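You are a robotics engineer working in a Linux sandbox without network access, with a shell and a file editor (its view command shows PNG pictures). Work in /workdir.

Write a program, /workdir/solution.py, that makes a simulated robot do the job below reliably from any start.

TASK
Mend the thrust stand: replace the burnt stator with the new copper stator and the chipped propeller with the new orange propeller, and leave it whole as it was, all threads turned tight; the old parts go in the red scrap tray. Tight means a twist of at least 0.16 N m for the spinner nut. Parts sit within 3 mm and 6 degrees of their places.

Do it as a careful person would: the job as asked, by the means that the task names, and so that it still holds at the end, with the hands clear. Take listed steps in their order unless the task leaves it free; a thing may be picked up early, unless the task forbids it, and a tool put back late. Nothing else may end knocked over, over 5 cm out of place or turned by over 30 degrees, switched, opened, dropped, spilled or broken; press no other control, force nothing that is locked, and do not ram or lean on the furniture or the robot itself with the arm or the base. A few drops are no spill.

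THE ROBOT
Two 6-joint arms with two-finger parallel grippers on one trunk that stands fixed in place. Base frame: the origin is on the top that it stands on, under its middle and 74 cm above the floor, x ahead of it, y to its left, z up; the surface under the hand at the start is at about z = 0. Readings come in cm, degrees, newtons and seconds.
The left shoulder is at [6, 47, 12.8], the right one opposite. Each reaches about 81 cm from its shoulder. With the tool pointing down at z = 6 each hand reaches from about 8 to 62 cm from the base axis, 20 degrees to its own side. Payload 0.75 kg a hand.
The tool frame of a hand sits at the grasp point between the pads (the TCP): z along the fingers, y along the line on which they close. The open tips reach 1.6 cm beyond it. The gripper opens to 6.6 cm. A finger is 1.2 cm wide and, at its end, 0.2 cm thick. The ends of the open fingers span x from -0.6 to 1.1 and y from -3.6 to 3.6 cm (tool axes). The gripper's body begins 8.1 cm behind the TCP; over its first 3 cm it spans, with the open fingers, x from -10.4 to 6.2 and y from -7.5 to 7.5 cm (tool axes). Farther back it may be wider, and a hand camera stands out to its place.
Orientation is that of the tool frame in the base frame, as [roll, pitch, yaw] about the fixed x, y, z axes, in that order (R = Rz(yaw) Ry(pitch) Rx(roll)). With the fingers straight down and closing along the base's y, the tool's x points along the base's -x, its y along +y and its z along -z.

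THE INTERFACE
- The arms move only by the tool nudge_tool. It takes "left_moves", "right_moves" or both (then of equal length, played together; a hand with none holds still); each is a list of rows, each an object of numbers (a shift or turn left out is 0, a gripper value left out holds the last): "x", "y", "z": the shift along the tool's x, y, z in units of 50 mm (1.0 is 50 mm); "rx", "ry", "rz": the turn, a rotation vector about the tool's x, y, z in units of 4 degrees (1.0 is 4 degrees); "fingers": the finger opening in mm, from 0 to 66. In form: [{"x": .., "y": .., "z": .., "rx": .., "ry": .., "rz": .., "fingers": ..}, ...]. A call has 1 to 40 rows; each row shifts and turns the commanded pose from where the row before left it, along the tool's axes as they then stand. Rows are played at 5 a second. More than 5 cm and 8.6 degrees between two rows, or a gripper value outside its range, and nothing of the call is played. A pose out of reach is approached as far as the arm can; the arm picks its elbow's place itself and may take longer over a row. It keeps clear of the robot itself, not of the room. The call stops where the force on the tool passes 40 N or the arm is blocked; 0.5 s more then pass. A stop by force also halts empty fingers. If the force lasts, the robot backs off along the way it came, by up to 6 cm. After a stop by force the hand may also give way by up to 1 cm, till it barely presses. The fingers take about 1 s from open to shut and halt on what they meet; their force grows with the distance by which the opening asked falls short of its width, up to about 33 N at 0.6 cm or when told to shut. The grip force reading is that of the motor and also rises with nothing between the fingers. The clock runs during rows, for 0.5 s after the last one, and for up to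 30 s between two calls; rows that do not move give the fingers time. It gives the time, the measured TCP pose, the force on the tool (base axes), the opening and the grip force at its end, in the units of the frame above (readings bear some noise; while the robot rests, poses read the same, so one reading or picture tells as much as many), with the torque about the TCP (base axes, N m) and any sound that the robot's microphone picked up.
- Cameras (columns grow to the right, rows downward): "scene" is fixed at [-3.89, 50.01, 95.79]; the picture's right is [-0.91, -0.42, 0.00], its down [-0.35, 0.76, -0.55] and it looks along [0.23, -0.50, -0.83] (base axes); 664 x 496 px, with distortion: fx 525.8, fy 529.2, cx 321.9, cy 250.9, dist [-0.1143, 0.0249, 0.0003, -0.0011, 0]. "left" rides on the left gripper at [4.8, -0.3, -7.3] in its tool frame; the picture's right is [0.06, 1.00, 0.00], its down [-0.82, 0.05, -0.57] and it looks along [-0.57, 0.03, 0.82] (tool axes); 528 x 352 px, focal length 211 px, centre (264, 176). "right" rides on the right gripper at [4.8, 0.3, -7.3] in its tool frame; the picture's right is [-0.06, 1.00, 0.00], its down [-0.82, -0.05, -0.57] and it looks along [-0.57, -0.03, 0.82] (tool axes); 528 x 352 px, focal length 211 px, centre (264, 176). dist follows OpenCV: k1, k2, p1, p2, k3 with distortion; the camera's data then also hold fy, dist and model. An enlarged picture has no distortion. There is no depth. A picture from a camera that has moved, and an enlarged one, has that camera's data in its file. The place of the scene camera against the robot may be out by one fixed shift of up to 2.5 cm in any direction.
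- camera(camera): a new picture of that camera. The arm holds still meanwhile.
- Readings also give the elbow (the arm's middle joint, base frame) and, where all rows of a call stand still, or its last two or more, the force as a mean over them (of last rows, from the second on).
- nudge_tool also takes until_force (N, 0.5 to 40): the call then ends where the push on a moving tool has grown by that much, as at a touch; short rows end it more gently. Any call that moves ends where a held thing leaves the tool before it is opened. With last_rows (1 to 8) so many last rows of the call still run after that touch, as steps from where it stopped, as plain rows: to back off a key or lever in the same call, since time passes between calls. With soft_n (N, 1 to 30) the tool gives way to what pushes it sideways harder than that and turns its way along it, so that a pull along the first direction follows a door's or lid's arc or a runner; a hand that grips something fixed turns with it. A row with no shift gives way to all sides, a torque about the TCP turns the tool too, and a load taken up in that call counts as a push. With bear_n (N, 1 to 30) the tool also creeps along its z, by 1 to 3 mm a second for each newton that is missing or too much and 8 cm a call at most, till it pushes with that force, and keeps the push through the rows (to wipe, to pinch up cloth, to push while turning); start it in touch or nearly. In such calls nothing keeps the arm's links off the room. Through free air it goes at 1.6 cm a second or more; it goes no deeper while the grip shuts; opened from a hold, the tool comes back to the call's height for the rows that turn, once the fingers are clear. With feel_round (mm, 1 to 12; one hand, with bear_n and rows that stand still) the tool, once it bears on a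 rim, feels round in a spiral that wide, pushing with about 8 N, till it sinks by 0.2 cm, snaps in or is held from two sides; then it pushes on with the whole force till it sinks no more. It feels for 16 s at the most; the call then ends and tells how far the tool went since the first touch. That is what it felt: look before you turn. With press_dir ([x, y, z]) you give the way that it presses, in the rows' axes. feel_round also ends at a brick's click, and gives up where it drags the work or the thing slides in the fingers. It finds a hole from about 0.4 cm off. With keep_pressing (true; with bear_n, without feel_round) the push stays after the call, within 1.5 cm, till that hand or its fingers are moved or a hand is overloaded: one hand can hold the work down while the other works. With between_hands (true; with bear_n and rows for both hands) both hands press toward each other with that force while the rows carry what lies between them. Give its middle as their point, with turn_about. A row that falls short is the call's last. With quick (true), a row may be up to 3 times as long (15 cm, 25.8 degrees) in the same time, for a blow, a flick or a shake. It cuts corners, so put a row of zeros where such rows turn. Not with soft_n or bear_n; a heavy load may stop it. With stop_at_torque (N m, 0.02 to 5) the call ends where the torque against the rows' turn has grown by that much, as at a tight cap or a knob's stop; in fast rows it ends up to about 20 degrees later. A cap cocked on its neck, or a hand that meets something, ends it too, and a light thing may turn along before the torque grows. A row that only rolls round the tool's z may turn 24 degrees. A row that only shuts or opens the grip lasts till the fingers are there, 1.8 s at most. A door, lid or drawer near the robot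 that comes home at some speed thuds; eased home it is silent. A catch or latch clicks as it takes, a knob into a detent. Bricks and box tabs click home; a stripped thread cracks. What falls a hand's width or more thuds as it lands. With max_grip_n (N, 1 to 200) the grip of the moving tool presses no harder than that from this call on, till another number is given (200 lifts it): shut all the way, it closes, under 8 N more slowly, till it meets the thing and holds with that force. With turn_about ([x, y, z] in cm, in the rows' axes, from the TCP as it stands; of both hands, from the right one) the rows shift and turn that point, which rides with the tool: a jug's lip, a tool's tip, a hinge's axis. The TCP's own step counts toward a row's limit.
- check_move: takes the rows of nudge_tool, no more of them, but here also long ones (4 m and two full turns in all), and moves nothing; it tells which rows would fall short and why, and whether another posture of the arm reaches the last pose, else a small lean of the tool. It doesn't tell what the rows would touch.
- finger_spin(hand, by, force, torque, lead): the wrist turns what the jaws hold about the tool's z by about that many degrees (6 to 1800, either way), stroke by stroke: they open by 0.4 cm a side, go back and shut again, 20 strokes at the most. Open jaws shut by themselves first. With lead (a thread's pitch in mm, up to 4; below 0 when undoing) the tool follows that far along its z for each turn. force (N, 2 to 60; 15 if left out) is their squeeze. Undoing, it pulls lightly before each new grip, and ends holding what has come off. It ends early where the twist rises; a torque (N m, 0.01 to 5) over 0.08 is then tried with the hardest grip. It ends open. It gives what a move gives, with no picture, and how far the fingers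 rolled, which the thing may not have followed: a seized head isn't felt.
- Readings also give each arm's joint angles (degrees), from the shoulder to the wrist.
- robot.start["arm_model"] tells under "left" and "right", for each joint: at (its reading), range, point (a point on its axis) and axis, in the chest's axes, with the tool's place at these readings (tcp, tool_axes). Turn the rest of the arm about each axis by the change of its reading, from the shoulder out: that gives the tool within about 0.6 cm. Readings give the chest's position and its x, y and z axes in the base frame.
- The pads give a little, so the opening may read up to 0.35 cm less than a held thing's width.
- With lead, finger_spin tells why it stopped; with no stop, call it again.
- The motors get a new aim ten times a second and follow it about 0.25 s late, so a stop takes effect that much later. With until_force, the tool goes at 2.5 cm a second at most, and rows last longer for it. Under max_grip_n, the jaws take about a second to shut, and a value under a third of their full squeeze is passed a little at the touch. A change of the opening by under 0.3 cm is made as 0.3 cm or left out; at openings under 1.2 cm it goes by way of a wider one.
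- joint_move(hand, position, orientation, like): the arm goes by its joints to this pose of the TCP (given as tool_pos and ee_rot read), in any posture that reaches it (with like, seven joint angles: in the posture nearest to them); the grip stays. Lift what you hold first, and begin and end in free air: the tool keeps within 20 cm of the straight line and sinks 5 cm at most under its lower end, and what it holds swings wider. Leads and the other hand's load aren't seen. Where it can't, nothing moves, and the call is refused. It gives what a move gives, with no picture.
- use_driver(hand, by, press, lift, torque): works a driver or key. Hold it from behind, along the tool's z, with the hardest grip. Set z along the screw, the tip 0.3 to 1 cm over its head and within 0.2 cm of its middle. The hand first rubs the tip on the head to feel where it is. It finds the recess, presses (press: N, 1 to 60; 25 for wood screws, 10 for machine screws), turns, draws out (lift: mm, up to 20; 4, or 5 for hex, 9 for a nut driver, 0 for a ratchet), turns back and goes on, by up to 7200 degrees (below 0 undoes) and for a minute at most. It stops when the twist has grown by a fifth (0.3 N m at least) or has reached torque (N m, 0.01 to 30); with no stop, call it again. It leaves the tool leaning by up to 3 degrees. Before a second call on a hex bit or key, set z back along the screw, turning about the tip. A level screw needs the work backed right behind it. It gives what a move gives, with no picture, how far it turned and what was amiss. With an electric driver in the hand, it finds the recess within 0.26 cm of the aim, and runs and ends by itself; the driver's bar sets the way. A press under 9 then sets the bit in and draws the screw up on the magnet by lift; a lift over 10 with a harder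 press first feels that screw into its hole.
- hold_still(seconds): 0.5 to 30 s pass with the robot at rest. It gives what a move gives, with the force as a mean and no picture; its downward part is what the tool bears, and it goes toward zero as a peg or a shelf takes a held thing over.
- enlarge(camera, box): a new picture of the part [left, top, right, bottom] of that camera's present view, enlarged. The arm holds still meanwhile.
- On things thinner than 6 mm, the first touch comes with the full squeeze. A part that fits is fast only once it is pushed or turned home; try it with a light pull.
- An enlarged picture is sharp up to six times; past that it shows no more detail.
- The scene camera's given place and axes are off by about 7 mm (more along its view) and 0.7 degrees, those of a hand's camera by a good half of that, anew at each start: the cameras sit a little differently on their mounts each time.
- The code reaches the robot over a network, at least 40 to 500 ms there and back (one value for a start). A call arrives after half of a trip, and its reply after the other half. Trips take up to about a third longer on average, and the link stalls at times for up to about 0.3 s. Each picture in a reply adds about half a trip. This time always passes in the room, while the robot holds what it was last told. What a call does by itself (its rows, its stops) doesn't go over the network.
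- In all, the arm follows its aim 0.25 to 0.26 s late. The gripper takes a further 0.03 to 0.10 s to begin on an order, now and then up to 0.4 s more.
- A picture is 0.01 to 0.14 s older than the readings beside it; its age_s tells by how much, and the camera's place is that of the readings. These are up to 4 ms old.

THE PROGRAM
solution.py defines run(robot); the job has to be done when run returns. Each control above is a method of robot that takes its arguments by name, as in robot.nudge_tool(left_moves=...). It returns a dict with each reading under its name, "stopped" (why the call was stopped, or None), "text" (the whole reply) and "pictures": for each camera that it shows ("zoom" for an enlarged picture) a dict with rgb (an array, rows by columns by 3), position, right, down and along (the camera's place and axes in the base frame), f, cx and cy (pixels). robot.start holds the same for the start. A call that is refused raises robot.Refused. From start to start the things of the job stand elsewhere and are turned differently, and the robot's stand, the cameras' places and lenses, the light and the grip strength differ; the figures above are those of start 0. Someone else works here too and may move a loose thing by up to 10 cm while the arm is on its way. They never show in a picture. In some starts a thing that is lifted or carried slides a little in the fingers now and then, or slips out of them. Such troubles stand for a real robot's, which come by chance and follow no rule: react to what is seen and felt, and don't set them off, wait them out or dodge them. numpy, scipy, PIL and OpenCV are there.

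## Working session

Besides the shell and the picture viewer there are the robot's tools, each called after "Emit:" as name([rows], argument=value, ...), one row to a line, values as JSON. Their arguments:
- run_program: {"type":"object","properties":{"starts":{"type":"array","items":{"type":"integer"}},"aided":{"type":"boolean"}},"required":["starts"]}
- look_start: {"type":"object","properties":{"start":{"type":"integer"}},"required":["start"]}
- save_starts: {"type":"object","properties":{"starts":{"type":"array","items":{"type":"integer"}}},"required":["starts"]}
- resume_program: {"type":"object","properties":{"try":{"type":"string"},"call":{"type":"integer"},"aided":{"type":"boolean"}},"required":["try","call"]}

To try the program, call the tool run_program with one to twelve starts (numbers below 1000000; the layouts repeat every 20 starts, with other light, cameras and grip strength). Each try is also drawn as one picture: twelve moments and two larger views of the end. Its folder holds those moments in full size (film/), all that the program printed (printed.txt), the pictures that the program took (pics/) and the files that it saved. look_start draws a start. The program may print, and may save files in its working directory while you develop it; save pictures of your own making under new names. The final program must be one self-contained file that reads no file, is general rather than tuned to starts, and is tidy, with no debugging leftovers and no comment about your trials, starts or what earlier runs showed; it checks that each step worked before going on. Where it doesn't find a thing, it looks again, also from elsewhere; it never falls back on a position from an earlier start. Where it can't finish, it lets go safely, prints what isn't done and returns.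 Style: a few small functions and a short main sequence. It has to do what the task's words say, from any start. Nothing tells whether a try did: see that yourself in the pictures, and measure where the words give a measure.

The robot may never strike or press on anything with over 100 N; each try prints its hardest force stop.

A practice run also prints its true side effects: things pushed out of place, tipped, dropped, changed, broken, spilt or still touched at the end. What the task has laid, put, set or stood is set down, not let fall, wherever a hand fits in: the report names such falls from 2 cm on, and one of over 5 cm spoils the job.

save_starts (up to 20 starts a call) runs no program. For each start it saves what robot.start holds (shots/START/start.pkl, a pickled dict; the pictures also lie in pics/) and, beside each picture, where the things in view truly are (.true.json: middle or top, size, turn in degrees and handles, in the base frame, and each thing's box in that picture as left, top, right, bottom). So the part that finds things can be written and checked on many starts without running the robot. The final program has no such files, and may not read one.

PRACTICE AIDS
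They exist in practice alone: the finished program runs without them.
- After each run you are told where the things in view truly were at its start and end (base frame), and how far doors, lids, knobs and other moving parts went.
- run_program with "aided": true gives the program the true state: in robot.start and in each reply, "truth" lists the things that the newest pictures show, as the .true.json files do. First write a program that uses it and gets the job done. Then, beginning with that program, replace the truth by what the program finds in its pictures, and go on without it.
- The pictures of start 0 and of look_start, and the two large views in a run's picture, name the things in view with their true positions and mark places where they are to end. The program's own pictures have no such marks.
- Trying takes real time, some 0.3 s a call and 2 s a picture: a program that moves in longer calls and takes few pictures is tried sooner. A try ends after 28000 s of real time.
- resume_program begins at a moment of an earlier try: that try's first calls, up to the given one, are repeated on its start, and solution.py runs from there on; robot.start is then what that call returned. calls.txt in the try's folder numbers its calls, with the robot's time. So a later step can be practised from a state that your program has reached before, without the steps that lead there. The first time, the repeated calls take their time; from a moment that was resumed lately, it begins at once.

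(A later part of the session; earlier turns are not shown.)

```bash
cd /workdir && cat src/d_job.py; cat dev/mk.sh dev/debug.py dev/wrap.py dev/replay.py
```

```text
# ---------------------------------------------------------------- the job

STROKE = 150  # the wrist turns the nut between this angle and its opposite
ANY = range(0, 360, 30)


class Job(Bench):
    """The handling of the parts."""

    def approach(self, arm, part, grasp):
        """Brings the open fingers round a part; tells whether it is where it was thought to be."""
        pose = self.places[part]
        arm.fingers(part.width + 1.6)
        if self.on_shaft(pose):
            arm.travel(raised(pose @ grasp, SHAFT_TOP + 0.3 - part.seat))
            stand = self.sight(arm, part)[0]
            pose = pose if stand is None else stand @ inv(self.stand) @ pose
        else:
            for height, span in ((part.height + 1.5, 1.2), (0.6, 0.5)):
                arm.travel(raised(pose @ grasp, height))
                pose = self.inspect(arm, part, pose, span)
                if pose is None:
                    return False
        arm.settle(pose @ grasp)
        arm.held = inv(arm.pose()) @ pose
        return True

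    def check_hold(self, arm):
        """Looks how the part sits in the fingers."""
        pose = self.inspect(arm, arm.part, arm.pose() @ arm.held, 0.7, 0.9, 3.0)
        if pose is not None:
            arm.held = inv(arm.pose()) @ pose
        return pose is not None

    def lift(self, arm):
        start = arm.pose()
        pose = start @ arm.held
        arm.move(raised(start, SHAFT_TOP + 0.8 - pose[2, 3] if self.on_shaft(pose) else 2.0), 0.5, free=False)
        self.check_hold(arm)

    def pick(self, part, goal, turns, arms):
        """Takes a part in a way that suits its goal; returns the arm and the goal as it is best turned."""
        for _ in range(5):
            plan = self.plan(part, goal, turns, arms)
            if not plan:
                raise Failed("no hand can bring the %s to its place" % part.name)
            arm, grasp, end = plan
            if self.approach(self.use(arm), part, grasp) and arm.shut_on(part):
                self.lift(arm)
                return arm, end
            if not self.on_shaft(self.places[part]):
                self.find_again(arm, part)
        raise Failed("the %s cannot be gripped" % part.name)

    def let_go(self, arm, pose):
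        part = arm.part
        arm.fingers(part.width + 1.6)
        self.places[part] = pose
        arm.move(raised(arm.pose(), SHAFT_TOP + 0.3 - pose[2, 3] if self.on_shaft(pose) and part is not NUT else part.height + 1.5), 1.0)

    def set_down(self, arm, goal):
        part = arm.part
        arm.travel(raised(goal, 4) @ inv(arm.held))
        self.check_hold(arm)
        arm.settle(raised(goal, 0.1) @ inv(arm.held), 0.2, 0.5)
        self.let_go(arm, goal)
        pose = self.inspect(arm, part, goal, 1.2)
        self.places[part] = goal if pose is None else pose

    def over_shaft(self, arm, goal):
        """Measures the held part against the shaft's tip and brings it right over that; returns the goal as seen."""
        part, high = arm.part, raised(goal, SHAFT_TOP + 0.8 - goal[2, 3])
        T = high @ inv(arm.held)
        aside = T[:3, 1] * np.sign(T[:3, 1] @ (arm.shoulder - T[:3, 3])) * (part.width / 2 + 0.9) - unit(T[:3, 0] * [1, 1, 0])
        for shift in (1.0, 1.3, 1.6):
            arm.travel(frame(shift * aside) @ T)
            stand = self.sight(arm)[0]
            if stand is not None and self.check_hold(arm):
                seen = stand @ inv(self.stand)
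                arm.move(seen @ high @ inv(arm.held), 0.7)
                return seen @ goal
        raise Failed("the %s cannot be lined up with the shaft" % part.name)

    def enter(self, arm, goal, z):
        """Lowers the held part over the end of the shaft or of its tube, met with its foot at z; tells whether it went on."""
        arm.settle(raised(goal, z + 0.3 - goal[2, 3]) @ inv(arm.held), 0.2, 0.05)
        arm.rise(z - 0.7 - (arm.pose() @ arm.held)[2, 3], 0.12, free=False)
        return (arm.pose() @ arm.held)[2, 3] < z - 0.35

    def slide_on(self, arm, goal):
        part = arm.part
        ends = [SHAFT_TOP - part.hollow] + [TUBE_TOP] * (part is NEW_STATOR)
        for _ in range(4):
            seen = self.over_shaft(arm, goal)
            if all(self.enter(arm, seen, z) for z in ends):
                arm.move(raised(seen, 0.4) @ inv(arm.held), 0.4, free=False)
                arm.move(raised(seen, -0.1) @ inv(arm.held), 0.1, free=False)
                self.let_go(arm, goal)
                return
            self.lift(arm)
        raise Failed("the %s does not go onto the shaft" % part.name)

    def rise_of(self, arm, part):
        """How far over its seat a part is on the shaft; None if it is not seen there."""
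        stand, view = self.sight(arm, part)
        stand = view.locate(lambda eye: rim_outline(SHAFT_RIMS, eye), self.stand if stand is None else stand, 0.3, 0.2)[0]
        pose, rises = stand @ inv(self.stand) @ self.seat(part), np.arange(-0.3, 1.0, 0.02)
        scores = view.agreement(view.edge_field(1.5), part.outline(carry(inv(pose), view.pose[:3, 3])), pose, np.outer(rises, [0, 0, 1]))
        return rises[scores.argmax()], scores.max()

    def bring(self, part, goal, turns, put, arms=None):
        for _ in range(5):
            arms = arms or self.arms
            try:
                return put(*self.pick(part, goal, turns, arms))
            except Slipped:
                self.find_again(min(arms, key=lambda arm: apart(arm.pose(), self.stand)), part)
        raise Failed("the %s keeps slipping" % part.name)

    def put_aside(self, part):
        arms = [self.nearest(self.stand)]
        self.bring(part, self.free_spot(part, arms), ANY, self.set_down, arms)

    def scrap(self, part):
        side = 1 if self.tray[:3, 0] @ (self.stand - self.tray)[:3, 3] > 0 else -1
        goal = self.tray @ frame(((3 if part.blade else -2.5) * side, 0, TRAY[2]), (0, 0, 90))
        self.bring(part, goal, (0, 180) if part.blade else ANY, self.set_down)

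    def mount(self, part):
        self.bring(part, self.seat(part), range(0, 360, 360 // part.fold) if part.fold else ANY, self.slide_on)

    def nut_pose(self, arm, stand, z, angle):
        """The tool's pose for the nut with its foot at z, and the wrist at an angle."""
        yaw = heading(stand[:3, 3] - arm.shoulder) - angle
        return tool_at(stand[:3, 3] + [0, 0, z + NUT.grip], yaw) @ frame((0.15, 0, 0))

    def grip_nut(self, arm, z, angle):
        """Takes a new grip on the nut on its thread, with the wrist at an angle; returns the stand's pose as seen."""
        arm.roll(angle)
        guess = raised(self.stand, z)
        pose = self.inspect(arm, NUT, guess, 0.6, 0.6)
        pose = guess if pose is None else pose
        arm.settle(self.nut_pose(arm, raised(pose, -z), z, angle), 0.25)
        arm.held = inv(arm.pose()) @ pose
        if not arm.shut_on(NUT):
            raise Failed("the spinner nut is not where it was")

    def comes_off(self, arm):
        """Tries the nut with a light pull."""
        start = arm.pose()
        arm.move(raised(start, 1.0), 0.5, free=False)
        if (arm.pose() - start)[2, 3] > 0.5:
            return True
        arm.move(start, 0.5, free=False)
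        return False

    def unscrew(self):
        arm = self.use(self.nearest(self.stand))
        arm.fingers(4.2)
        arm.travel(self.nut_pose(arm, self.stand, NUT.seat + NUT.height + 0.6, STROKE))
        arm.move(self.nut_pose(arm, self.stand, NUT.seat + 0.6, STROKE), 1.0)
        for stroke in range(14):
            z = min(NUT.seat + stroke * PITCH * STROKE / 180, THREAD_TOP)
            self.grip_nut(arm, z, STROKE)
            arm.roll(-STROKE, 20 if stroke else 12)
            if z > THREAD_TOP - 0.3 and self.comes_off(arm):
                self.lift(arm)
                goal = self.free_spot(NUT, [arm])
                yaw = heading(goal[:3, 3] - arm.shoulder)
                self.set_down(arm, goal @ turned(yaw - heading(-arm.pose()[:3, 0]) + heading((arm.pose() @ arm.held)[:3, 0])))
                return
            arm.fingers(4.2)
        raise Failed("the spinner nut does not come off")

    def start_thread(self, arm, goal):
        """Sets the held nut on the shaft and turns it till its thread holds."""
        T = self.nut_pose(arm, self.stand, THREAD_TOP, -STROKE)
        goal = raised(self.stand, THREAD_TOP) @ turned(heading((T @ arm.held)[:3, 0]) - heading(self.stand[:3, 0]))
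        for _ in range(4):
            seen = self.over_shaft(arm, goal)
            self.enter(arm, seen, SHAFT_TOP)
            arm.roll(STROKE, 12, stop_at_torque=0.2)
            if not self.comes_off(arm):
                arm.fingers(4.2)
                self.places[NUT] = goal
                return
        raise Failed("the spinner nut does not catch its thread")

    def screw_on(self):
        arm = self.nearest(self.stand)
        self.bring(NUT, raised(self.stand, THREAD_TOP), ANY, self.start_thread, [arm])
        for stroke in range(1, 14):
            z = max(THREAD_TOP - stroke * PITCH * STROKE / 180, NUT.seat)
            self.grip_nut(arm, z, -STROKE)
            tight = not arm.roll(STROKE, 20 if z > NUT.seat + 0.2 else 4, stop_at_torque=0.22)
            arm.fingers(4.2)
            if tight:
                arm.move(raised(arm.pose(), 4), 1.0)
                return
        raise Failed("the spinner nut does not get tight")


def run(robot):
    job = Job(robot)
    try:
        job.explore()
        job.unscrew()
        job.put_aside(WASHER)
        job.scrap(OLD_PROP)
        job.put_aside(HUB)
        job.put_aside(BELL)
        job.scrap(OLD_STATOR)
        for part in (NEW_STATOR, BELL, HUB, NEW_PROP, WASHER):
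            job.mount(part)
        job.screw_on()
    except Failed as failure:
        print("Not done:", failure)
    for arm in job.arms:
        arm.park()
#!/bin/bash
cd /workdir; dev/build.sh src/a_base.py src/b_arm.py src/c_bench.py src/d_job.py dev/debug.py "$@"; python3 -c "import runpy; runpy.run_path('solution.py')"


# ---- dev debug ----
import time as _t, functools as _f
OUT = open('out.txt', 'w')
_depth = [0]; _ARMS = {}
def say(*a): print('%4d %s' % (len(LOG.log) - 1, '  ' * _depth[0]), *a, file=OUT, flush=True)
def _foot(part):
    t = LOG.truth.get(part.name)
    return None if t is None else np.array(t['centre']) - [0, 0, part.height / 2]
def _tr(part):
    t = LOG.truth.get(part.name)
    return '-' if t is None else '%s yaw %s tilt %s' % (_foot(part), t.get('yaw'), t.get('tilt'))
def _fmt(x):
    if isinstance(x, Part): return x.name
    if isinstance(x, Arm): return x.side
    if isinstance(x, View): return 'view'
    if isinstance(x, np.ndarray) and x.shape == (4, 4):
        z = x[:3, 2]; s = 1 if z[2] > 0 else -1
        return '<%s %.1f t%.1f>' % (x[:3, 3], heading(s * x[:3, 0]), np.degrees(np.arccos(min(1, abs(z[2])))))
    if isinstance(x, (tuple, list)): return '(%s)' % ', '.join(map(_fmt, x)) if len(x) < 5 else '[%d]' % len(x)
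    if isinstance(x, float): return '%.3f' % x
    if callable(x): return getattr(x, '__name__', 'f')
    return str(x)
def _trace(cls, name, before=False, extra=None):
    if not hasattr(cls, name): return
    fn = getattr(cls, name)
    @_f.wraps(fn)
    def w(self, *a, **k):
        if before: say('>', name, *map(_fmt, a), 't=%s' % LOG.log[-1][2].get('time_s', '')); _depth[0] += 1
        try: r = fn(self, *a, **k)
        except Exception as e:
            say('!', name, repr(e)); raise
        finally: _depth[0] -= before
        if not before or r is not None: say(name, *([] if before else map(_fmt, a)), '->', _fmt(r), extra(self, r, *a) if extra else '')
        return r
    setattr(cls, name, w)
for _n in ('explore', 'unscrew', 'put_aside', 'scrap', 'mount', 'screw_on', 'pick', 'set_down', 'slide_on', 'find', 'find_again', 'start_thread', 'over_shaft', 'grip_nut', 'approach'): _trace(Job, _n, True)
_state = lambda arm: 'at %s gap %.2f F %s M %s' % (_fmt(arm.pose() @ frame(TIP)), arm.gap, arm.reply[arm.side + '_force'], arm.reply[arm.side + '_moment'])
_trace(Bench, 'inspect', extra=lambda s, r, arm, part, *a: 'score %.2f truth %s' % (_last[0], _tr(part)))
_trace(Bench, 'sight', extra=lambda s, r, *a: 'score %.2f d %s' % (_last[0], None if r[0] is None else (r[0] - s.stand)[:3, 3]))
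_trace(Bench, 'plan'); _trace(Bench, 'sightings'); _trace(Bench, 'free_spot'); _trace(Job, 'rise_of')
_trace(Bench, 'calibrate', extra=lambda s, r, arm, *a: '%s views %d err %s' % (_fmt(s.stand), len(arm.plate_views), arm.error))
_trace(Job, 'enter', extra=lambda s, r, arm, *a: 'foot %s %s' % (_fmt(arm.pose() @ arm.held), _state(arm)))
_trace(Job, 'comes_off', extra=lambda s, r, arm: _state(arm))
_trace(Arm, 'find_fingers'); _trace(Arm, 'shut_on', extra=lambda s, r, p: _state(s)); _trace(Arm, 'roll', extra=lambda s, r, *a: 'q6 %.1f %s' % (s.q[5], _state(s)))
_trace(Arm, 'settle', extra=lambda s, r, T, *a: 'miss %s tilt %.1f F %s' % ((s.pose() @ frame(TIP) - T @ frame(TIP))[:3, 3], angle_between(s.pose(), T), s.reply[s.side + '_force']))
_last = [0]; _locate = View.locate
def _loc(self, *a, **k):
    r = _locate(self, *a, **k); _last[0] = r[1]; return r
View.locate = _loc


# ---- dev wrapper ----
import pickle as _pickle, time as _time, traceback as _tb, sys as _sys, zlib as _zlib
np.set_printoptions(suppress=True, linewidth=220, precision=2, floatmode='fixed', sign=' ')
class _Log:
    def __init__(s, robot, past=()):
        s._r = robot; s.Refused = robot.Refused; s.past = list(past); s.start = past[0][2] if past else robot.start
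        s.log = [('start', {}, s.start)]; s.truth = {}; s.note(s.start)
    def note(s, r):
        for t in r.get('truth') or []:
            if 'centre' in t: s.truth[t['name']] = t
    def __getattr__(s, name):
        def call(**k):
            r = s.past[len(s.log)][2] if len(s.log) < len(s.past) else getattr(s._r, name)(**k)
            s.log.append((name, k, r)); s.note(r)
            if r.get('stopped'): print('   [call %d %s stopped: %s]' % (len(s.log) - 1, name, r['stopped']))
            if 'sound' in r: print('   [call %d sound: %s]' % (len(s.log) - 1, r['sound']))
            return r
        return call
_run = run
def run(robot):
    past = ()
    if globals().get('RESUME'): past = _pickle.load(open('/workdir/runs/%s/log.pkl' % RESUME[0], 'rb'))[:RESUME[1] + 1]
    L = _Log(robot, past); globals()['LOG'] = L
    try: _run(L)
    except Exception: _tb.print_exc(file=_sys.stdout)
    finally: _pickle.dump(L.log, open('log.pkl', 'wb'))
"""replay(run, upto) -> (globals, job): replays a run's own solution.py on its log; job.allviews lists the views"""
import pickle,os,sys,io,contextlib,numpy as np
class Stop(BaseException): pass
def replay(run,upto=10**9,patch=None):
    d='/workdir/runs/'+run; log=pickle.load(open(d+'/log.pkl','rb')); os.makedirs('/tmp/rp',exist_ok=True); cwd=os.getcwd(); os.chdir('/tmp/rp')
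    import types; m=types.ModuleType('x'); sys.modules['x']=m; g=m.__dict__; exec(open(d+'/solution.py').read(),g)
    class R:
        Refused=RuntimeError
        def __getattr__(s,n): raise Stop()
    L=g['_Log'](R(),log[:upto+1]); g['LOG']=L; V={}; look=g['Arm'].look; J=[]
    def look2(s,*a,**k):
        v=look(s,*a,**k); v.side=s.side; v.truth=dict(L.truth); v.lens=s.lens; V[len(L.log)-1]=v; return v
    g['Arm'].look=look2; init=g['Job'].__init__
    def init2(s,*a): J.append(s); init(s,*a)
    g['Job'].__init__=init2
    if patch: patch(g)
    with contextlib.redirect_stdout(io.StringIO()):
        try: g['_run'](L)
        except (Exception,Stop) as e: pass
    os.chdir(cwd); J[0].allviews=V; return g,J[0]
```

```bash
cd /workdir && ls runs | tail -8; cut -c1-190 runs/012_start4/out.txt | sed 's/  */ /g' | tail -45; cat runs/012_start4/printed.txt | tail -20
```

```text
010_start12
010_start4
010_start7
011_start0
012_start0
012_start12
012_start4
012_start7
 176 inspect right spinner nut <[10.52 -8.28 13.72] 0.4 t0.0> 0.600 0.600 -> <[10.56 -8.25 13.58] 0.4 t0.0> score 0.58 truth [10.00 -8.00 13.70] yaw -29.0 tilt 0
 181 settle <[10.60 -8.34 15.68] -66.7 t0.0> 0.250 -> None miss [ 0.08 0.00 -0.34] tilt 0.4 F [-0.8, 3.1, 3.6]
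 182 shut_on spinner nut -> True at <[10.45 -8.09 13.67] -66.4 t0.3> gap 2.64 F [-0.7, 1.8, 6.6] M [-0.23, 0.03, 0.01]
 183 roll -150 20 -> True q6 -148.9 at <[10.51 -8.12 13.75] -126.7 t0.3> gap 2.64 F [-1.6, 0.0, 10.3] M [-0.02, 0.06, -0.08]
 185 comes_off right -> False at <[10.52 -8.11 14.03] -126.7 t0.4> gap 2.48 F [0.0, 5.0, 3.2] M [-0.54, -0.08, -0.01]
 186 > grip_nut right 13.825 150 t=388.1
 187 roll 150 -> True q6 149.4 at <[10.37 -7.80 14.03] -65.2 t0.8> gap 4.19 F [1.1, 7.0, 1.1] M [-0.21, -0.01, 0.03]
 188 inspect right spinner nut <[10.52 -8.28 13.82] 0.4 t0.0> 0.600 0.600 -> <[10.56 -8.27 13.66] 0.4 t0.0> score 0.58 truth [10.00 -8.00 13.80] yaw -105.0 tilt 0
 194 settle <[10.60 -8.36 15.76] -66.7 t0.0> 0.250 -> None miss [ 0.04 0.02 -0.17] tilt 0.8 F [-0.1, 0.6, 2.0]
 195 shut_on spinner nut -> True at <[10.45 -8.04 13.92] -66.2 t0.5> gap 2.67 F [0.9, -2.6, 1.2] M [0.14, 0.21, 0.03]
 196 roll -150 20 -> True q6 -148.9 at <[10.55 -8.12 14.00] -126.3 t0.7> gap 2.67 F [0.3, -2.9, 7.4] M [0.17, 0.08, -0.05]
 198 comes_off right -> False at <[10.52 -8.14 14.23] -126.4 t0.8> gap 2.64 F [0.1, 3.4, 1.4] M [-0.37, 0.02, -0.01]
 199 > grip_nut right 13.929 150 t=410.8
 200 roll 150 -> True q6 149.4 at <[10.34 -7.84 14.26] -64.4 t0.7> gap 4.25 F [0.7, 5.0, 0.9] M [-0.14, 0.0, 0.02]
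 201 inspect right spinner nut <[10.52 -8.28 13.93] 0.4 t0.0> 0.600 0.600 -> <[10.58 -8.24 13.80] 0.4 t0.0> score 0.59 truth [10.00 -8.00 13.90] yaw -162.0 tilt 0
 203 settle <[10.62 -8.33 15.90] -66.7 t0.0> 0.250 -> None miss [ 0.04 -0.01 0.17] tilt 0.4 F [0.2, 9.1, 1.1]
 204 shut_on spinner nut -> True at <[10.49 -8.15 14.41] -66.9 t0.3> gap 2.67 F [-0.8, 9.5, -0.2] M [-0.12, 0.01, 0.07]
 205 roll -150 20 -> True q6 -149.2 at <[10.51 -8.22 14.55] -126.4 t0.2> gap 2.67 F [-1.6, 4.7, -0.8] M [0.24, 0.04, -0.05]
 206 comes_off right -> True at <[10.51 -8.05 15.54] -126.6 t0.2> gap 2.67 F [-0.4, -0.3, -4.5] M [0.22, -0.02, 0.0]
 208 inspect right spinner nut <[10.41 -7.98 15.21] -59.4 t0.5> 0.700 0.900 3.000 -> <[10.51 -7.89 15.22] -59.4 t2.8> score 0.61 truth [10.10 -7.70 15.30] yaw 137.0 tilt 2
 208 free_spot spinner nut (right) -> <[24.50 -8.50 0.00] 0.0 t0.0> 
 208 > set_down right <[24.50 -8.50 0.00] 131.6 t0.0> t=
 214 inspect right spinner nut <[24.56 -8.49 4.19] 131.4 t0.2> 0.700 0.900 3.000 -> <[24.60 -8.44 4.19] 131.4 t1.9> score 0.48 truth [24.10 -8.10 4.20] yaw -32.0 tilt 2
 216 settle <[24.60 -8.34 2.36] 64.3 t1.6> 0.200 0.500 -> None miss [ 0.17 0.22 0.11] tilt 0.4 F [-2.0, -4.5, 0.6]
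 219 inspect right spinner nut <[24.50 -8.50 0.00] 131.6 t0.0> 1.200 -> <[24.60 -8.04 -0.48] 131.6 t0.0> score 0.43 truth [24.10 -7.70 0.00] yaw -32.0 tilt 0
 219 > put_aside red prop washer t=
 219 free_spot red prop washer (right) -> <[-12.50 -5.50 0.00] 0.0 t0.0> 
 219 > pick red prop washer <[-12.50 -5.50 0.00] 0.0 t0.0> range(0, 360, 30) (right) t=
 219 plan red prop washer <[-12.50 -5.50 0.00] 0.0 t0.0> range(0, 360, 30) (right) -> (right, <[ 0.53 0.00 1.88] -0.0 t10.0>, <[-12.50 -5.50 0.00] -90.0 t0.0>) 
 219 > approach right red prop washer <[ 0.53 0.00 1.88] -0.0 t10.0> t=
 226 sight right red prop washer -> (<[10.55 -8.11 0.06] 0.4 t0.0>, view) score 0.65 d [ 0.02 0.16 0.06]
 230 settle <[11.08 -8.11 14.34] 0.4 t10.0> -> None miss [-0.02 0.06 -0.24] tilt 0.3 F [0.8, 2.1, 3.3]
 230 approach -> True 
 231 shut_on red prop washer -> True at <[10.43 -8.05 12.46] 0.4 t10.1> gap 2.67 F [1.1, 1.3, 6.3] M [-0.23, 0.04, 0.09]
 233 inspect right red prop washer <[10.49 -8.04 15.14] 0.8 t0.2> 0.700 0.900 3.000 -> <[10.60 -7.93 15.13] 0.8 t0.5> score 0.70 truth [10.00 -7.90 15.15] yaw -90.0 tilt 1
 233 pick -> (right, <[-12.50 -5.50 0.00] -90.0 t0.0>) 
 233 > set_down right <[-12.50 -5.50 0.00] -90.0 t0.0> t=
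 240 inspect right red prop washer <[-12.69 -5.46 4.09] -89.9 t0.4> 0.700 0.900 3.000 -> <[-12.70 -5.46 4.06] -89.9 t1.0> score 0.79 truth [-13.30 -5.50 4.25] yaw 180.0 tilt 1
 245 settle <[-12.48 -5.90 1.80] -90.2 t10.3> 0.200 0.500 -> None miss [-0.06 0.06 0.04] tilt 0.3 F [-0.9, 1.3, 3.2]
 248 inspect right red prop washer <[-12.50 -5.50 0.00] -90.0 t0.0> 1.200 -> <[-12.54 -5.43 -0.24] -90.0 t0.0> score 0.76 truth [-13.20 -5.50 0.05] yaw 180.0 tilt 0
 248 > scrap chipped propeller t=
 248 > pick chipped propeller <[ 14.11 20.17 0.40] 101.3 t0.0> (0, 180) (left, right) t=
 248 plan chipped propeller <[ 14.11 20.17 0.40] 101.3 t0.0> (0, 180) (left, right) -> (left, <[ 0.04 -0.00 2.11] 180.0 t10.0>, <[ 14.11 20.17 0.40] 101.3 t0.0>) 
 248 ! pick Failed('the right hand cannot get over a place')
 248 ! scrap Failed('the right hand cannot get over a place')
Not done: the right hand cannot get over a place
Traceback (most recent call last):
  File "solution.py", line 1122, in run
    try: _run(L)
         ~~~~^^^
  File "solution.py", line 1045, in run
    arm.park()
    ~~~~~~~~^^
  File "solution.py", line 517, in park
    self.travel(T)
    ~~~~~~~~~~~^^^
  File "solution.py", line 508, in travel
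    stops[1:1] = [self.gate(frame(via - S[:3, 3]) @ S) for S in (start, end)]
                  ~~~~~~~~~^^^^^^^^^^^^^^^^^^^^^^^^^^^
  File "solution.py", line 428, in gate
    raise Failed("the %s hand cannot get over a place" % self.side)
<run_path>.Failed: the right hand cannot get over a place
```

```bash
cd /workdir && cut -c1-170 runs/012_start12/out.txt | sed 's/  */ /g' | grep -v -e 'settle' -e 'roll' -e 'grip_nut' -e 'shut_on' | tail -n +8 | head -190
```

```text
 80 sightings new copper stator (view) -> (<[47.85 -5.80 0.00] -26.6 t0.0>) 
 81 inspect right new copper stator <[47.85 -5.80 0.00] -26.6 t0.0> 1.600 -> <[47.62 -6.04 -0.18] -35.4 t0.0> score 0.67 truth [49.00 -5.10 0.00] yaw 56.0 tilt 0
 81 > find new orange propeller [12] t=
 81 sightings new orange propeller [12] -> (<[ 21.81 -17.72 0.00] -66.5 t0.0>, <[ 67.10 -10.47 0.00] 84.0 t0.0>) 
 85 sightings new orange propeller (view) -> (<[ 21.96 -18.02 0.00] -65.6 t0.0>) 
 87 inspect right new orange propeller <[ 21.96 -18.02 0.00] -65.6 t0.0> 1.600 -> <[ 22.00 -17.98 -0.14] -65.8 t0.0> score 0.69 truth [ 23.60 -17.20 0.05] yaw 
 87 > unscrew t=
 94 inspect left spinner nut <[ 33.71 1.21 13.20] -0.7 t0.0> 0.600 0.600 -> <[ 33.48 1.38 13.04] -0.7 t0.0> score 0.56 truth [ 35.00 2.00 13.20] yaw -90.0 
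 103 inspect left spinner nut <[ 33.71 1.21 13.30] -0.7 t0.0> 0.600 0.600 -> <[ 33.51 1.38 13.16] -0.7 t0.0> score 0.58 truth [ 35.00 2.00 13.30] yaw -161.0
 114 inspect left spinner nut <[ 33.71 1.21 13.41] -0.7 t0.0> 0.600 0.600 -> <[ 33.49 1.38 13.25] -0.7 t0.0> score 0.57 truth [ 35.00 2.00 13.40] yaw 133.0 
 122 inspect left spinner nut <[ 33.71 1.21 13.51] -0.7 t0.0> 0.600 0.600 -> <[ 33.49 1.35 13.34] -0.7 t0.0> score 0.59 truth [ 35.00 2.00 13.50] yaw 65.0 t
 133 inspect left spinner nut <[ 33.71 1.21 13.62] -0.7 t0.0> 0.600 0.600 -> <[ 33.49 1.35 13.47] -0.7 t0.0> score 0.58 truth [ 35.00 2.00 13.60] yaw -2.0 t
 146 inspect left spinner nut <[ 33.71 1.21 13.72] -0.7 t0.0> 0.600 0.600 -> <[ 33.49 1.36 13.58] -0.7 t0.0> score 0.58 truth [ 35.00 2.00 13.70] yaw -71.0 
 154 comes_off left -> False at <[ 33.57 1.26 13.82] 84.4 t0.3> gap 2.69 F [8.5, -15.0, 5.3] M [0.25, 0.3, 0.07]
 157 inspect left spinner nut <[ 33.71 1.21 13.82] -0.7 t0.0> 0.600 0.600 -> <[ 33.49 1.35 13.68] -0.7 t0.0> score 0.57 truth [ 35.00 2.00 13.80] yaw -137.0
 164 comes_off left -> False at <[ 33.59 1.18 14.22] 83.8 t0.8> gap 2.50 F [7.6, -14.6, 5.4] M [0.19, 0.0, 0.06]
 167 inspect left spinner nut <[ 33.71 1.21 13.93] -0.7 t0.0> 0.600 0.600 -> <[ 33.48 1.38 13.78] -0.7 t0.0> score 0.58 truth [ 35.00 2.00 13.90] yaw 154.0 
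 173 comes_off left -> True at <[ 33.49 1.38 15.55] 84.4 t0.9> gap 2.69 F [-7.4, 12.1, -6.0] M [-0.15, -0.07, -0.01]
 175 inspect left spinner nut <[ 33.57 1.47 14.67] -67.7 t0.7> 0.700 0.900 3.000 -> <[ 33.56 1.41 14.66] -67.7 t2.7> score 0.60 truth [ 34.90 2.00 14.80] yaw 
 175 free_spot spinner nut (left) -> <[ 19.00 1.00 0.00] 0.0 t0.0> 
 175 > set_down left <[ 19.00 1.00 0.00] 133.7 t0.0> t=
 179 inspect left spinner nut <[ 19.09 1.15 4.45] 133.6 t0.4> 0.700 0.900 3.000 -> <[ 19.10 1.17 4.44] 133.6 t1.0> score 0.65 truth [ 20.40 1.70 4.60] ya
 184 inspect left spinner nut <[ 19.00 1.00 0.00] 133.7 t0.0> 1.200 -> <[18.93 1.01 -0.14] 133.7 t0.0> score 0.52 truth [ 20.30 1.50 0.00] yaw -72.0 tilt 0
 184 > put_aside red prop washer t=
 184 free_spot red prop washer (left) -> <[ 19.50 10.00 0.00] 0.0 t0.0> 
 184 > pick red prop washer <[ 19.50 10.00 0.00] 0.0 t0.0> range(0, 360, 30) (left) t=
 184 plan red prop washer <[ 19.50 10.00 0.00] 0.0 t0.0> range(0, 360, 30) (left) -> (left, <[-0.25 0.00 1.85] 180.0 t0.0>, <[ 19.50 10.00 0.00] 0.0 t0.0>) 
 184 > approach left red prop washer <[-0.25 0.00 1.85] 180.0 t0.0> t=
 189 sight left red prop washer -> (<[33.50 1.26 -0.07] -0.7 t0.0>, view) score 0.52 d [-0.22 0.05 -0.07]
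 191 approach -> True 
 194 inspect left red prop washer <[ 33.32 1.36 15.17] -0.8 t1.1> 0.700 0.900 3.000 -> <[ 33.32 1.34 15.29] -0.8 t0.4> score 0.73 truth [ 34.80 2.10 15.35] 
 194 pick -> (left, <[ 19.50 10.00 0.00] 0.0 t0.0>) 
 194 > set_down left <[ 19.50 10.00 0.00] 0.0 t0.0> t=
 198 inspect left red prop washer <[ 19.50 9.93 4.18] 0.0 t0.3> 0.700 0.900 3.000 -> <[ 19.51 9.96 4.11] 0.0 t0.8> score 0.74 truth [ 20.90 10.40 4.25] ya
 203 inspect left red prop washer <[ 19.50 10.00 0.00] 0.0 t0.0> 1.200 -> <[19.46 10.03 -0.09] 0.0 t0.0> score 0.70 truth [ 20.80 10.40 0.05] yaw 11.0 tilt 0
 203 > scrap chipped propeller t=
 203 > pick chipped propeller <[ 33.83 28.99 0.40] 107.2 t0.0> (0, 180) (left, right) t=
 203 plan chipped propeller <[ 33.83 28.99 0.40] 107.2 t0.0> (0, 180) (left, right) -> (left, <[ 0.25 0.00 2.00] -0.0 t0.0>, <[ 33.83 28.99 0.40] 107.2 t0.0>
 203 > approach left chipped propeller <[ 0.25 0.00 2.00] -0.0 t0.0> t=
 209 sight left chipped propeller -> (<[ 33.60 1.38 0.01] -0.7 t0.0>, view) score 0.43 d [-0.12 0.17 0.01]
 211 approach -> True 
 214 inspect left chipped propeller <[ 33.60 1.54 15.52] 89.0 t0.7> 0.700 0.900 3.000 -> <[ 33.61 1.53 15.47] 89.0 t1.2> score 0.55 truth [ 35.00 2.10 15.45
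 214 pick -> (left, <[ 33.83 28.99 0.40] 107.2 t0.0>) 
 214 > set_down left <[ 33.83 28.99 0.40] 107.2 t0.0> t=
 218 inspect left chipped propeller <[ 33.81 28.92 4.48] 107.5 t0.4> 0.700 0.900 3.000 -> <[ 33.78 28.95 4.35] 107.5 t0.7> score 0.61 truth [ 34.90 29.40 4.
 224 inspect left chipped propeller <[ 33.83 28.99 0.40] 107.2 t0.0> 1.200 -> <[ 33.86 29.00 0.35] 130.1 t0.0> score 0.66 truth [ 34.90 29.50 0.45] yaw -64.
 224 > put_aside knurled drive hub t=
 224 free_spot knurled drive hub (left) -> <[ 22.50 18.50 0.00] 0.0 t0.0> 
 224 > pick knurled drive hub <[ 22.50 18.50 0.00] 0.0 t0.0> range(0, 360, 30) (left) t=
 224 plan knurled drive hub <[ 22.50 18.50 0.00] 0.0 t0.0> range(0, 360, 30) (left) -> (left, <[-0.25 0.00 1.95] 180.0 t0.0>, <[ 22.50 18.50 0.00] 0.0 t0.0>)
 224 > approach left knurled drive hub <[-0.25 0.00 1.95] 180.0 t0.0> t=
 230 sight left knurled drive hub -> (<[ 33.59 1.27 0.11] -0.7 t0.0>, view) score 0.38 d [-0.13 0.06 0.11]
 233 approach -> True 
 236 inspect left knurled drive hub <[ 33.63 1.33 15.46] -0.8 t0.6> 0.700 0.900 3.000 -> <[ 33.61 1.35 15.35] -0.8 t1.9> score 0.59 truth [ 35.10 2.00 15.40
 236 pick -> (left, <[ 22.50 18.50 0.00] 0.0 t0.0>) 
 236 > set_down left <[ 22.50 18.50 0.00] 0.0 t0.0> t=
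 240 inspect left knurled drive hub <[ 22.54 18.54 4.02] 0.5 t0.1> 0.700 0.900 3.000 -> <[ 22.52 18.55 3.96] 0.5 t0.4> score 0.55 truth [ 23.80 19.00 4.10] 
 245 inspect left knurled drive hub <[ 22.50 18.50 0.00] 0.0 t0.0> 1.200 -> <[22.50 18.62 -0.24] 0.0 t0.0> score 0.55 truth [ 23.80 19.10 0.00] yaw -90.0 tilt 
 245 > put_aside motor bell t=
 245 free_spot motor bell (left) -> <[ 11.00 12.00 0.00] 0.0 t0.0> 
 245 > pick motor bell <[ 11.00 12.00 0.00] 0.0 t0.0> range(0, 360, 30) (left) t=
 245 plan motor bell <[ 11.00 12.00 0.00] 0.0 t0.0> range(0, 360, 30) (left) -> (left, <[-0.22 0.12 3.25] 150.0 t0.0>, <[ 11.00 12.00 0.00] 0.0 t0.0>) 
 245 > approach left motor bell <[-0.22 0.12 3.25] 150.0 t0.0> t=
 250 sight left motor bell -> (<[ 33.61 1.29 0.04] -0.7 t0.0>, view) score 0.53 d [-0.11 0.08 0.04]
 253 approach -> True 
 256 inspect left motor bell <[ 33.53 1.25 14.90] -0.6 t0.4> 0.700 0.900 3.000 -> <[ 33.44 1.37 14.84] 0.6 t0.5> score 0.70 truth [ 34.90 2.00 14.85] yaw -8
 256 pick -> (left, <[ 11.00 12.00 0.00] 0.0 t0.0>) 
 256 > set_down left <[ 11.00 12.00 0.00] 0.0 t0.0> t=
 261 inspect left motor bell <[ 11.04 12.00 3.95] 0.0 t0.1> 0.700 0.900 3.000 -> <[ 11.06 12.03 3.89] 0.1 t0.0> score 0.70 truth [ 12.40 12.30 4.05] yaw -90
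 266 inspect left motor bell <[ 11.00 12.00 0.00] 0.0 t0.0> 1.200 -> <[11.17 12.05 -0.15] -0.3 t0.0> score 0.74 truth [ 12.40 12.30 0.05] yaw -90.0 tilt 0
 266 > scrap burnt stator t=
 266 > pick burnt stator <[ 39.08 30.62 0.40] 107.2 t0.0> range(0, 360, 30) (left, right) t=
 266 plan burnt stator <[ 39.08 30.62 0.40] 107.2 t0.0> range(0, 360, 30) (left, right) -> (left, <[-0.25 0.00 2.65] 180.0 t0.0>, <[ 39.08 30.62 0.40] 107.2 
 266 > approach left burnt stator <[-0.25 0.00 2.65] 180.0 t0.0> t=
 273 sight left burnt stator -> (<[ 33.64 1.26 0.25] -0.7 t0.0>, view) score 0.52 d [-0.08 0.05 0.25]
 275 approach -> True 
 278 inspect left burnt stator <[ 33.75 1.40 15.13] -0.9 t0.5> 0.700 0.900 3.000 -> <[ 33.39 1.37 14.70] -0.9 t2.3> score 0.66 truth [ 35.10 2.10 14.90] yaw
 278 pick -> (left, <[ 39.08 30.62 0.40] 107.2 t0.0>) 
 278 > set_down left <[ 39.08 30.62 0.40] 107.2 t0.0> t=
 282 inspect left burnt stator <[ 39.18 30.66 4.71] 107.6 t0.2> 0.700 0.900 3.000 -> <[ 39.04 30.86 4.79] 107.6 t2.9> score 0.76 truth [ 40.10 31.60 4.80] y
 288 inspect left burnt stator <[ 39.08 30.62 0.40] 107.2 t0.0> 1.200 -> <[ 39.06 30.73 0.38] 107.2 t0.0> score 0.78 truth [ 40.00 31.50 0.40] yaw 17.0 tilt
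 288 > mount new copper stator t=
 288 > pick new copper stator <[ 33.71 1.21 6.60] -0.7 t0.0> range(0, 360, 30) (left, right) t=
 288 plan new copper stator <[ 33.71 1.21 6.60] -0.7 t0.0> range(0, 360, 30) (left, right) -> (right, <[-0.46 -0.27 2.68] -150.0 t10.0>, <[ 33.71 1.21 6.60]
 290 > approach right new copper stator <[-0.46 -0.27 2.68] -150.0 t10.0> t=489.4
 294 inspect right new copper stator <[47.62 -6.04 -0.18] -35.4 t0.0> 1.200 -> <[47.53 -6.00 -0.14] -35.2 t0.0> score 0.54 truth [49.00 -5.10 0.00] yaw 56.0 tilt 
 296 inspect right new copper stator <[47.53 -6.00 -0.14] -35.2 t0.0> 0.500 -> <[47.54 -6.00 -0.17] -35.5 t0.0> score 0.53 truth [49.00 -5.10 0.00] yaw 56.0 tilt 
 301 approach -> True 
 304 inspect right new copper stator <[47.46 -5.95 1.53] -35.6 t0.5> 0.700 0.900 3.000 -> <[47.48 -5.89 1.46] -35.9 t1.2> score 0.54 truth [48.90 -5.00 1.60] yaw 
 304 pick -> (right, <[ 33.71 1.21 6.60] -0.7 t0.0>) 
 304 > slide_on right <[ 33.71 1.21 6.60] -0.7 t0.0> t=
 304 > over_shaft right <[ 33.71 1.21 6.60] -0.7 t0.0> t=
 308 sight right -> (<[ 33.73 1.13 0.16] -0.7 t0.0>, view) score 0.75 d [ 0.01 -0.08 0.16]
 309 inspect right new copper stator <[34.27 -1.94 15.03] -0.7 t0.3> 0.700 0.900 3.000 -> <[34.22 -1.98 15.00] -0.5 t1.2> score 0.60 truth [35.70 -1.10 15.10] yaw 
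 310 over_shaft -> <[ 33.73 1.13 6.76] -0.7 t0.0> 
 322 enter right <[ 33.73 1.13 6.76] -0.7 t0.0> 14.200 -> True foot <[ 33.80 1.26 13.15] -0.7 t0.2> at <[ 33.90 1.28 14.29] -150.1 t11.6> gap 4.10 F [8.6, 
 330 enter right <[ 33.73 1.13 6.76] -0.7 t0.0> 9.500 -> False foot <[ 33.80 1.22 9.47] -0.8 t0.8> at <[ 33.89 1.24 10.62] -150.2 t12.6> gap 4.10 F [6.4, 
 332 inspect right new copper stator <[ 33.73 1.29 15.85] -0.7 t1.6> 0.700 0.900 3.000 -> <[ 33.71 1.26 15.84] -0.4 t0.7> score 0.64 truth [ 35.10 2.10 16.0
 332 > over_shaft right <[ 33.71 1.21 6.60] -0.7 t0.0> t=
 336 sight right -> (<[ 33.71 1.12 0.16] -0.7 t0.0>, view) score 0.74 d [-0.01 -0.09 0.16]
 337 inspect right new copper stator <[34.36 -2.01 15.13] -0.9 t0.2> 0.700 0.900 3.000 -> <[34.36 -2.02 15.12] -1.0 t0.5> score 0.60 truth [35.80 -1.10 15.30] yaw 
 338 over_shaft -> <[ 33.71 1.12 6.76] -0.7 t0.0> 
 353 enter right <[ 33.71 1.12 6.76] -0.7 t0.0> 14.200 -> True foot <[ 33.79 1.29 13.59] -0.3 t0.3> at <[ 33.91 1.34 14.77] -150.0 t12.9> gap 4.10 F [1.5, 
 356 enter right <[ 33.71 1.12 6.76] -0.7 t0.0> 9.500 -> False foot <[ 33.79 1.12 9.48] -0.8 t1.0> at <[ 33.91 1.15 10.66] -150.7 t13.5> gap 4.10 F [5.7, 
 358 inspect right new copper stator <[ 33.86 1.15 15.66] -0.9 t2.2> 0.700 0.900 3.000 -> <[ 33.87 1.16 15.65] -1.0 t3.1> score 0.63 truth [ 35.30 1.90 15.8
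 358 > over_shaft right <[ 33.71 1.21 6.60] -0.7 t0.0> t=
 362 sight right -> (<[ 33.72 1.11 0.17] -0.7 t0.0>, view) score 0.75 d [ 0.00 -0.10 0.17]
 363 inspect right new copper stator <[34.35 -1.98 15.03] -0.7 t0.3> 0.700 0.900 3.000 -> <[34.37 -2.01 15.03] -0.4 t1.4> score 0.61 truth [35.80 -1.10 15.20] yaw 
 364 over_shaft -> <[ 33.72 1.11 6.77] -0.7 t0.0> 
 370 enter right <[ 33.72 1.11 6.77] -0.7 t0.0> 14.200 -> True foot <[ 33.74 1.10 13.29] -0.8 t0.4> at <[ 33.86 1.13 14.45] -150.8 t12.4> gap 4.10 F [8.1, 
 378 enter right <[ 33.72 1.11 6.77] -0.7 t0.0> 9.500 -> False foot <[ 33.85 1.27 9.40] -0.9 t0.7> at <[ 33.95 1.30 10.57] -150.8 t13.1> gap 4.10 F [4.8, 
 380 inspect right new copper stator <[ 33.84 1.42 15.63] -0.7 t1.5> 0.700 0.900 3.000 -> <[ 33.82 1.47 15.73] -0.9 t1.9> score 0.59 truth [ 35.20 2.20 15.8
 380 > over_shaft right <[ 33.71 1.21 6.60] -0.7 t0.0> t=
 384 sight right -> (<[ 33.72 1.12 0.16] -0.7 t0.0>, view) score 0.73 d [ 0.00 -0.09 0.16]
 385 inspect right new copper stator <[34.45 -1.97 15.02] -0.5 t0.3> 0.700 0.900 3.000 -> <[34.44 -2.02 15.01] -0.4 t1.3> score 0.59 truth [35.80 -1.20 15.20] yaw 
 386 over_shaft -> <[ 33.72 1.12 6.76] -0.7 t0.0> 
 396 enter right <[ 33.72 1.12 6.76] -0.7 t0.0> 14.200 -> True foot <[ 33.73 1.15 13.51] -0.4 t0.1> at <[ 33.83 1.18 14.63] -150.3 t14.3> gap 4.10 F [7.5, 
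 401 enter right <[ 33.72 1.12 6.76] -0.7 t0.0> 9.500 -> True foot <[ 33.65 1.18 9.14] -0.5 t0.5> at <[ 33.75 1.22 10.26] -150.2 t14.7> gap 4.10 F [0.2, -
 405 > mount motor bell t=641.3
 405 > pick motor bell <[ 33.71 1.21 6.80] -0.7 t0.0> range(0, 360, 60) (left, right) t=641.3
 405 plan motor bell <[ 33.71 1.21 6.80] -0.7 t0.0> range(0, 360, 60) (left, right) -> (left, <[ 0.27 0.46 3.28] 60.0 t10.0>, <[ 33.71 1.21 6.80] -0.7 t0.0
 407 > approach left motor bell <[ 0.27 0.46 3.28] 60.0 t10.0> t=650.9
 411 inspect left motor bell <[11.17 12.05 -0.15] -0.3 t0.0> 1.200 -> <[11.24 12.10 -0.17] -0.3 t0.0> score 0.74 truth [ 12.40 12.30 0.05] yaw -90.0 tilt 0
 413 inspect left motor bell <[11.24 12.10 -0.17] -0.3 t0.0> 0.500 -> <[11.25 12.14 -0.20] -0.5 t0.0> score 0.72 truth [ 12.40 12.30 0.05] yaw -90.0 tilt 0
 414 approach -> True 
 417 inspect left motor bell <[ 11.25 12.34 1.68] -0.5 t0.4> 0.700 0.900 3.000 -> <[ 11.29 12.35 1.74] -0.4 t0.6> score 0.70 truth [ 12.50 12.50 1.95] yaw -
 417 pick -> (left, <[ 33.71 1.21 6.80] -0.7 t0.0>) 
 417 > slide_on left <[ 33.71 1.21 6.80] -0.7 t0.0> t=
 417 > over_shaft left <[ 33.71 1.21 6.80] -0.7 t0.0> t=
 421 sight left -> (<[ 33.56 1.42 0.18] -0.7 t0.0>, view) score 0.30 d [-0.16 0.21 0.18]
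 422 inspect left motor bell <[ 31.36 3.67 14.73] -0.5 t0.4> 0.700 0.900 3.000 -> <[ 31.37 3.69 14.68] -0.4 t0.8> score 0.62 truth [ 32.70 4.20 14.75] yaw
 423 over_shaft -> <[ 33.56 1.42 6.98] -0.7 t0.0> 
 428 enter left <[ 33.56 1.42 6.98] -0.7 t0.0> 11.300 -> False foot <[ 33.65 1.35 11.02] -0.8 t0.7> at <[ 33.60 1.31 12.57] 58.8 t10.1> gap 5.15 F [6.6, -1
 430 inspect left motor bell <[ 33.65 1.32 15.60] -0.8 t1.1> 0.700 0.900 3.000 -> <[ 33.64 1.31 15.62] -0.7 t1.0> score 0.73 truth [ 35.00 1.90 15.65] yaw -
 430 > over_shaft left <[ 33.71 1.21 6.80] -0.7 t0.0> t=
 434 sight left -> (<[ 33.57 1.43 0.16] -0.7 t0.0>, view) score 0.52 d [-0.14 0.22 0.16]
 435 inspect left motor bell <[ 31.17 3.99 15.04] -0.3 t0.1> 0.700 0.900 3.000 -> <[ 31.15 3.99 15.05] -0.2 t0.3> score 0.62 truth [ 32.50 4.50 15.15] yaw
 436 over_shaft -> <[ 33.57 1.43 6.96] -0.7 t0.0> 
 439 enter left <[ 33.57 1.43 6.96] -0.7 t0.0> 11.300 -> True foot <[ 33.63 1.35 10.93] -0.8 t0.4> at <[ 33.60 1.31 12.47] 58.6 t10.1> gap 5.15 F [8.2, -9.
 443 > mount knurled drive hub t=702.7
 443 > pick knurled drive hub <[ 33.71 1.21 10.10] -0.7 t0.0> range(0, 360, 30) (left, right) t=702.7
 443 plan knurled drive hub <[ 33.71 1.21 10.10] -0.7 t0.0> range(0, 360, 30) (left, right) -> (left, <[-0.25 0.00 1.95] 180.0 t0.0>, <[ 33.71 1.21 10.10] -0
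 443 > approach left knurled drive hub <[-0.25 0.00 1.95] 180.0 t0.0> t=702.7
 449 inspect left knurled drive hub <[22.50 18.62 -0.24] 0.0 t0.0> 1.200 -> <[22.52 18.62 -0.27] 0.0 t0.0> score 0.60 truth [ 23.80 19.10 0.00] yaw -90.0 tilt 0
 451 inspect left knurled drive hub <[22.52 18.62 -0.27] 0.0 t0.0> 0.500 -> <[22.50 18.62 -0.16] 0.0 t0.0> score 0.51 truth [ 23.80 19.10 0.00] yaw -90.0 tilt 0
 456 approach -> True 
 459 inspect left knurled drive hub <[ 22.42 18.53 1.98] 0.1 t0.3> 0.700 0.900 3.000 -> <[ 22.47 18.48 2.03] 0.1 t1.7> score 0.54 truth [ 23.70 18.90 2.20] 
 459 pick -> (left, <[ 33.71 1.21 10.10] -0.7 t0.0>) 
 459 > slide_on left <[ 33.71 1.21 10.10] -0.7 t0.0> t=
 459 > over_shaft left <[ 33.71 1.21 10.10] -0.7 t0.0> t=
 463 sight left -> (<[ 33.57 1.33 0.08] -0.7 t0.0>, view) score 0.75 d [-0.15 0.12 0.08]
 464 inspect left knurled drive hub <[ 32.76 3.23 14.52] -1.0 t0.8> 0.700 0.900 3.000 -> <[ 32.80 3.24 14.53] -1.0 t1.4> score 0.58 truth [ 34.20 3.90 14.
 465 over_shaft -> <[ 33.57 1.33 10.18] -0.7 t0.0> 
 471 enter left <[ 33.57 1.33 10.18] -0.7 t0.0> 14.200 -> True foot <[ 33.53 1.32 13.77] -0.7 t0.2> at <[ 33.46 1.35 13.74] 179.4 t1.9> gap 2.26 F [5.1, -8.
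 475 > mount new orange propeller t=753.0
 475 > pick new orange propeller <[ 33.71 1.21 11.30] 89.3 t0.0> range(0, 360, 180) (left, right) t=753.0
 475 plan new orange propeller <[ 33.71 1.21 11.30] 89.3 t0.0> range(0, 360, 180) (left, right) -> (right, <[-0.04 0.00 2.11] -0.0 t10.0>, <[ 33.71 1.21 11.3
 477 > approach right new orange propeller <[-0.04 0.00 2.11] -0.0 t10.0> t=762.5
 482 inspect right new orange propeller <[ 22.00 -17.98 -0.14] -65.8 t0.0> 1.200 -> <[ 22.00 -18.07 -0.09] -65.5 t0.0> score 0.69 truth [ 23.60 -17.20 0.05] ya
 485 inspect right new orange propeller <[ 22.00 -18.07 -0.09] -65.5 t0.0> 0.500 -> <[ 21.98 -18.07 -0.09] -65.3 t0.0> score 0.71 truth [ 23.60 -17.20 0.05] ya
 489 approach -> True 
 492 inspect right new orange propeller <[ 22.07 -17.90 1.71] -65.8 t0.7> 0.700 0.900 3.000 -> <[ 22.07 -17.95 1.73] -65.8 t0.5> score 0.59 truth [ 23.70 -17.10 
 492 pick -> (right, <[ 33.71 1.21 11.30] 89.3 t0.0>) 
 492 > slide_on right <[ 33.71 1.21 11.30] 89.3 t0.0> t=
 492 > over_shaft right <[ 33.71 1.21 11.30] 89.3 t0.0> t=
 496 sight right -> (<[ 33.70 0.99 0.15] -0.7 t0.0>, view) score 0.53 d [-0.01 -0.23 0.15]
 497 inspect right new orange propeller <[ 31.61 1.90 13.72] 89.3 t2.1> 0.700 0.900 3.000 -> <[ 31.60 1.90 13.70] 89.3 t2.0> score 0.52 truth [ 32.80 2.70 
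 498 over_shaft -> <[ 33.70 0.99 11.45] 89.3 t0.0> 
 502 enter right <[ 33.70 0.99 11.45] 89.3 t0.0> 14.200 -> False foot <[ 33.78 1.01 14.11] 89.2 t0.7> at <[ 33.78 0.97 14.50] 89.4 t10.4> gap 1.87 F [7.4, 1
 504 inspect right new orange propeller <[ 33.91 1.07 15.91] 89.3 t1.8> 0.700 0.900 3.000 -> <[ 33.91 1.05 15.96] 89.3 t1.5> score 0.49 truth [ 35.10 1.90 1
 504 > over_shaft right <[ 33.71 1.21 11.30] 89.3 t0.0> t=
 508 sight right -> (<[ 33.70 1.00 0.18] -0.7 t0.0>, view) score 0.57 d [-0.01 -0.21 0.18]
 509 inspect right new orange propeller <[ 31.77 2.27 14.07] 89.5 t1.1> 0.700 0.900 3.000 -> <[ 31.74 2.28 14.05] 89.5 t1.4> score 0.52 truth [ 33.00 3.10 
 510 over_shaft -> <[ 33.70 1.00 11.48] 89.3 t0.0> 
 516 enter right <[ 33.70 1.00 11.48] 89.3 t0.0> 14.200 -> True foot <[ 33.71 1.05 13.76] 89.4 t0.6> at <[ 33.71 1.03 14.13] 89.6 t10.6> gap 1.87 F [7.4, 12
 520 > mount red prop washer t=820.5
 520 > pick red prop washer <[ 33.71 1.21 12.40] -0.7 t0.0> range(0, 360, 30) (left, right) t=820.5
 520 plan red prop washer <[ 33.71 1.21 12.40] -0.7 t0.0> range(0, 360, 30) (left, right) -> (left, <[-0.25 0.00 1.85] 180.0 t0.0>, <[ 33.71 1.21 12.40] -0.7
 522 > approach left red prop washer <[-0.25 0.00 1.85] 180.0 t0.0> t=827.2
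 526 inspect left red prop washer <[19.46 10.03 -0.09] 0.0 t0.0> 1.200 -> <[19.43 10.01 -0.15] 0.0 t0.0> score 0.70 truth [ 20.80 10.40 0.05] yaw 11.0 tilt 0
 528 inspect left red prop washer <[19.43 10.01 -0.15] 0.0 t0.0> 0.500 -> <[19.42 10.03 -0.14] 0.0 t0.0> score 0.72 truth [ 20.80 10.40 0.05] yaw 11.0 tilt 0
 530 approach -> True 
 533 inspect left red prop washer <[ 19.39 9.96 1.68] -0.5 t0.1> 0.700 0.900 3.000 -> <[ 19.39 9.95 1.70] -0.5 t0.4> score 0.75 truth [ 20.70 10.40 1.85] 
 533 pick -> (left, <[ 33.71 1.21 12.40] -0.7 t0.0>) 
 533 > slide_on left <[ 33.71 1.21 12.40] -0.7 t0.0> t=
 533 > over_shaft left <[ 33.71 1.21 12.40] -0.7 t0.0> t=
 537 sight left -> (<[ 33.54 1.32 0.11] -0.7 t0.0>, view) score 0.67 d [-0.18 0.10 0.11]
 538 inspect left red prop washer <[ 32.92 3.48 14.80] -0.8 t0.7> 0.700 0.900 3.000 -> <[ 32.92 3.48 14.82] -0.8 t0.6> score 0.73 truth [ 34.40 4.20 14.85
 539 over_shaft -> <[ 33.54 1.32 12.51] -0.7 t0.0> 
 550 enter left <[ 33.54 1.32 12.51] -0.7 t0.0> 14.200 -> True foot <[ 33.48 1.29 13.48] -0.8 t0.6> at <[ 33.41 1.29 13.47] 179.0 t0.5> gap 2.61 F [8.9, -15
```

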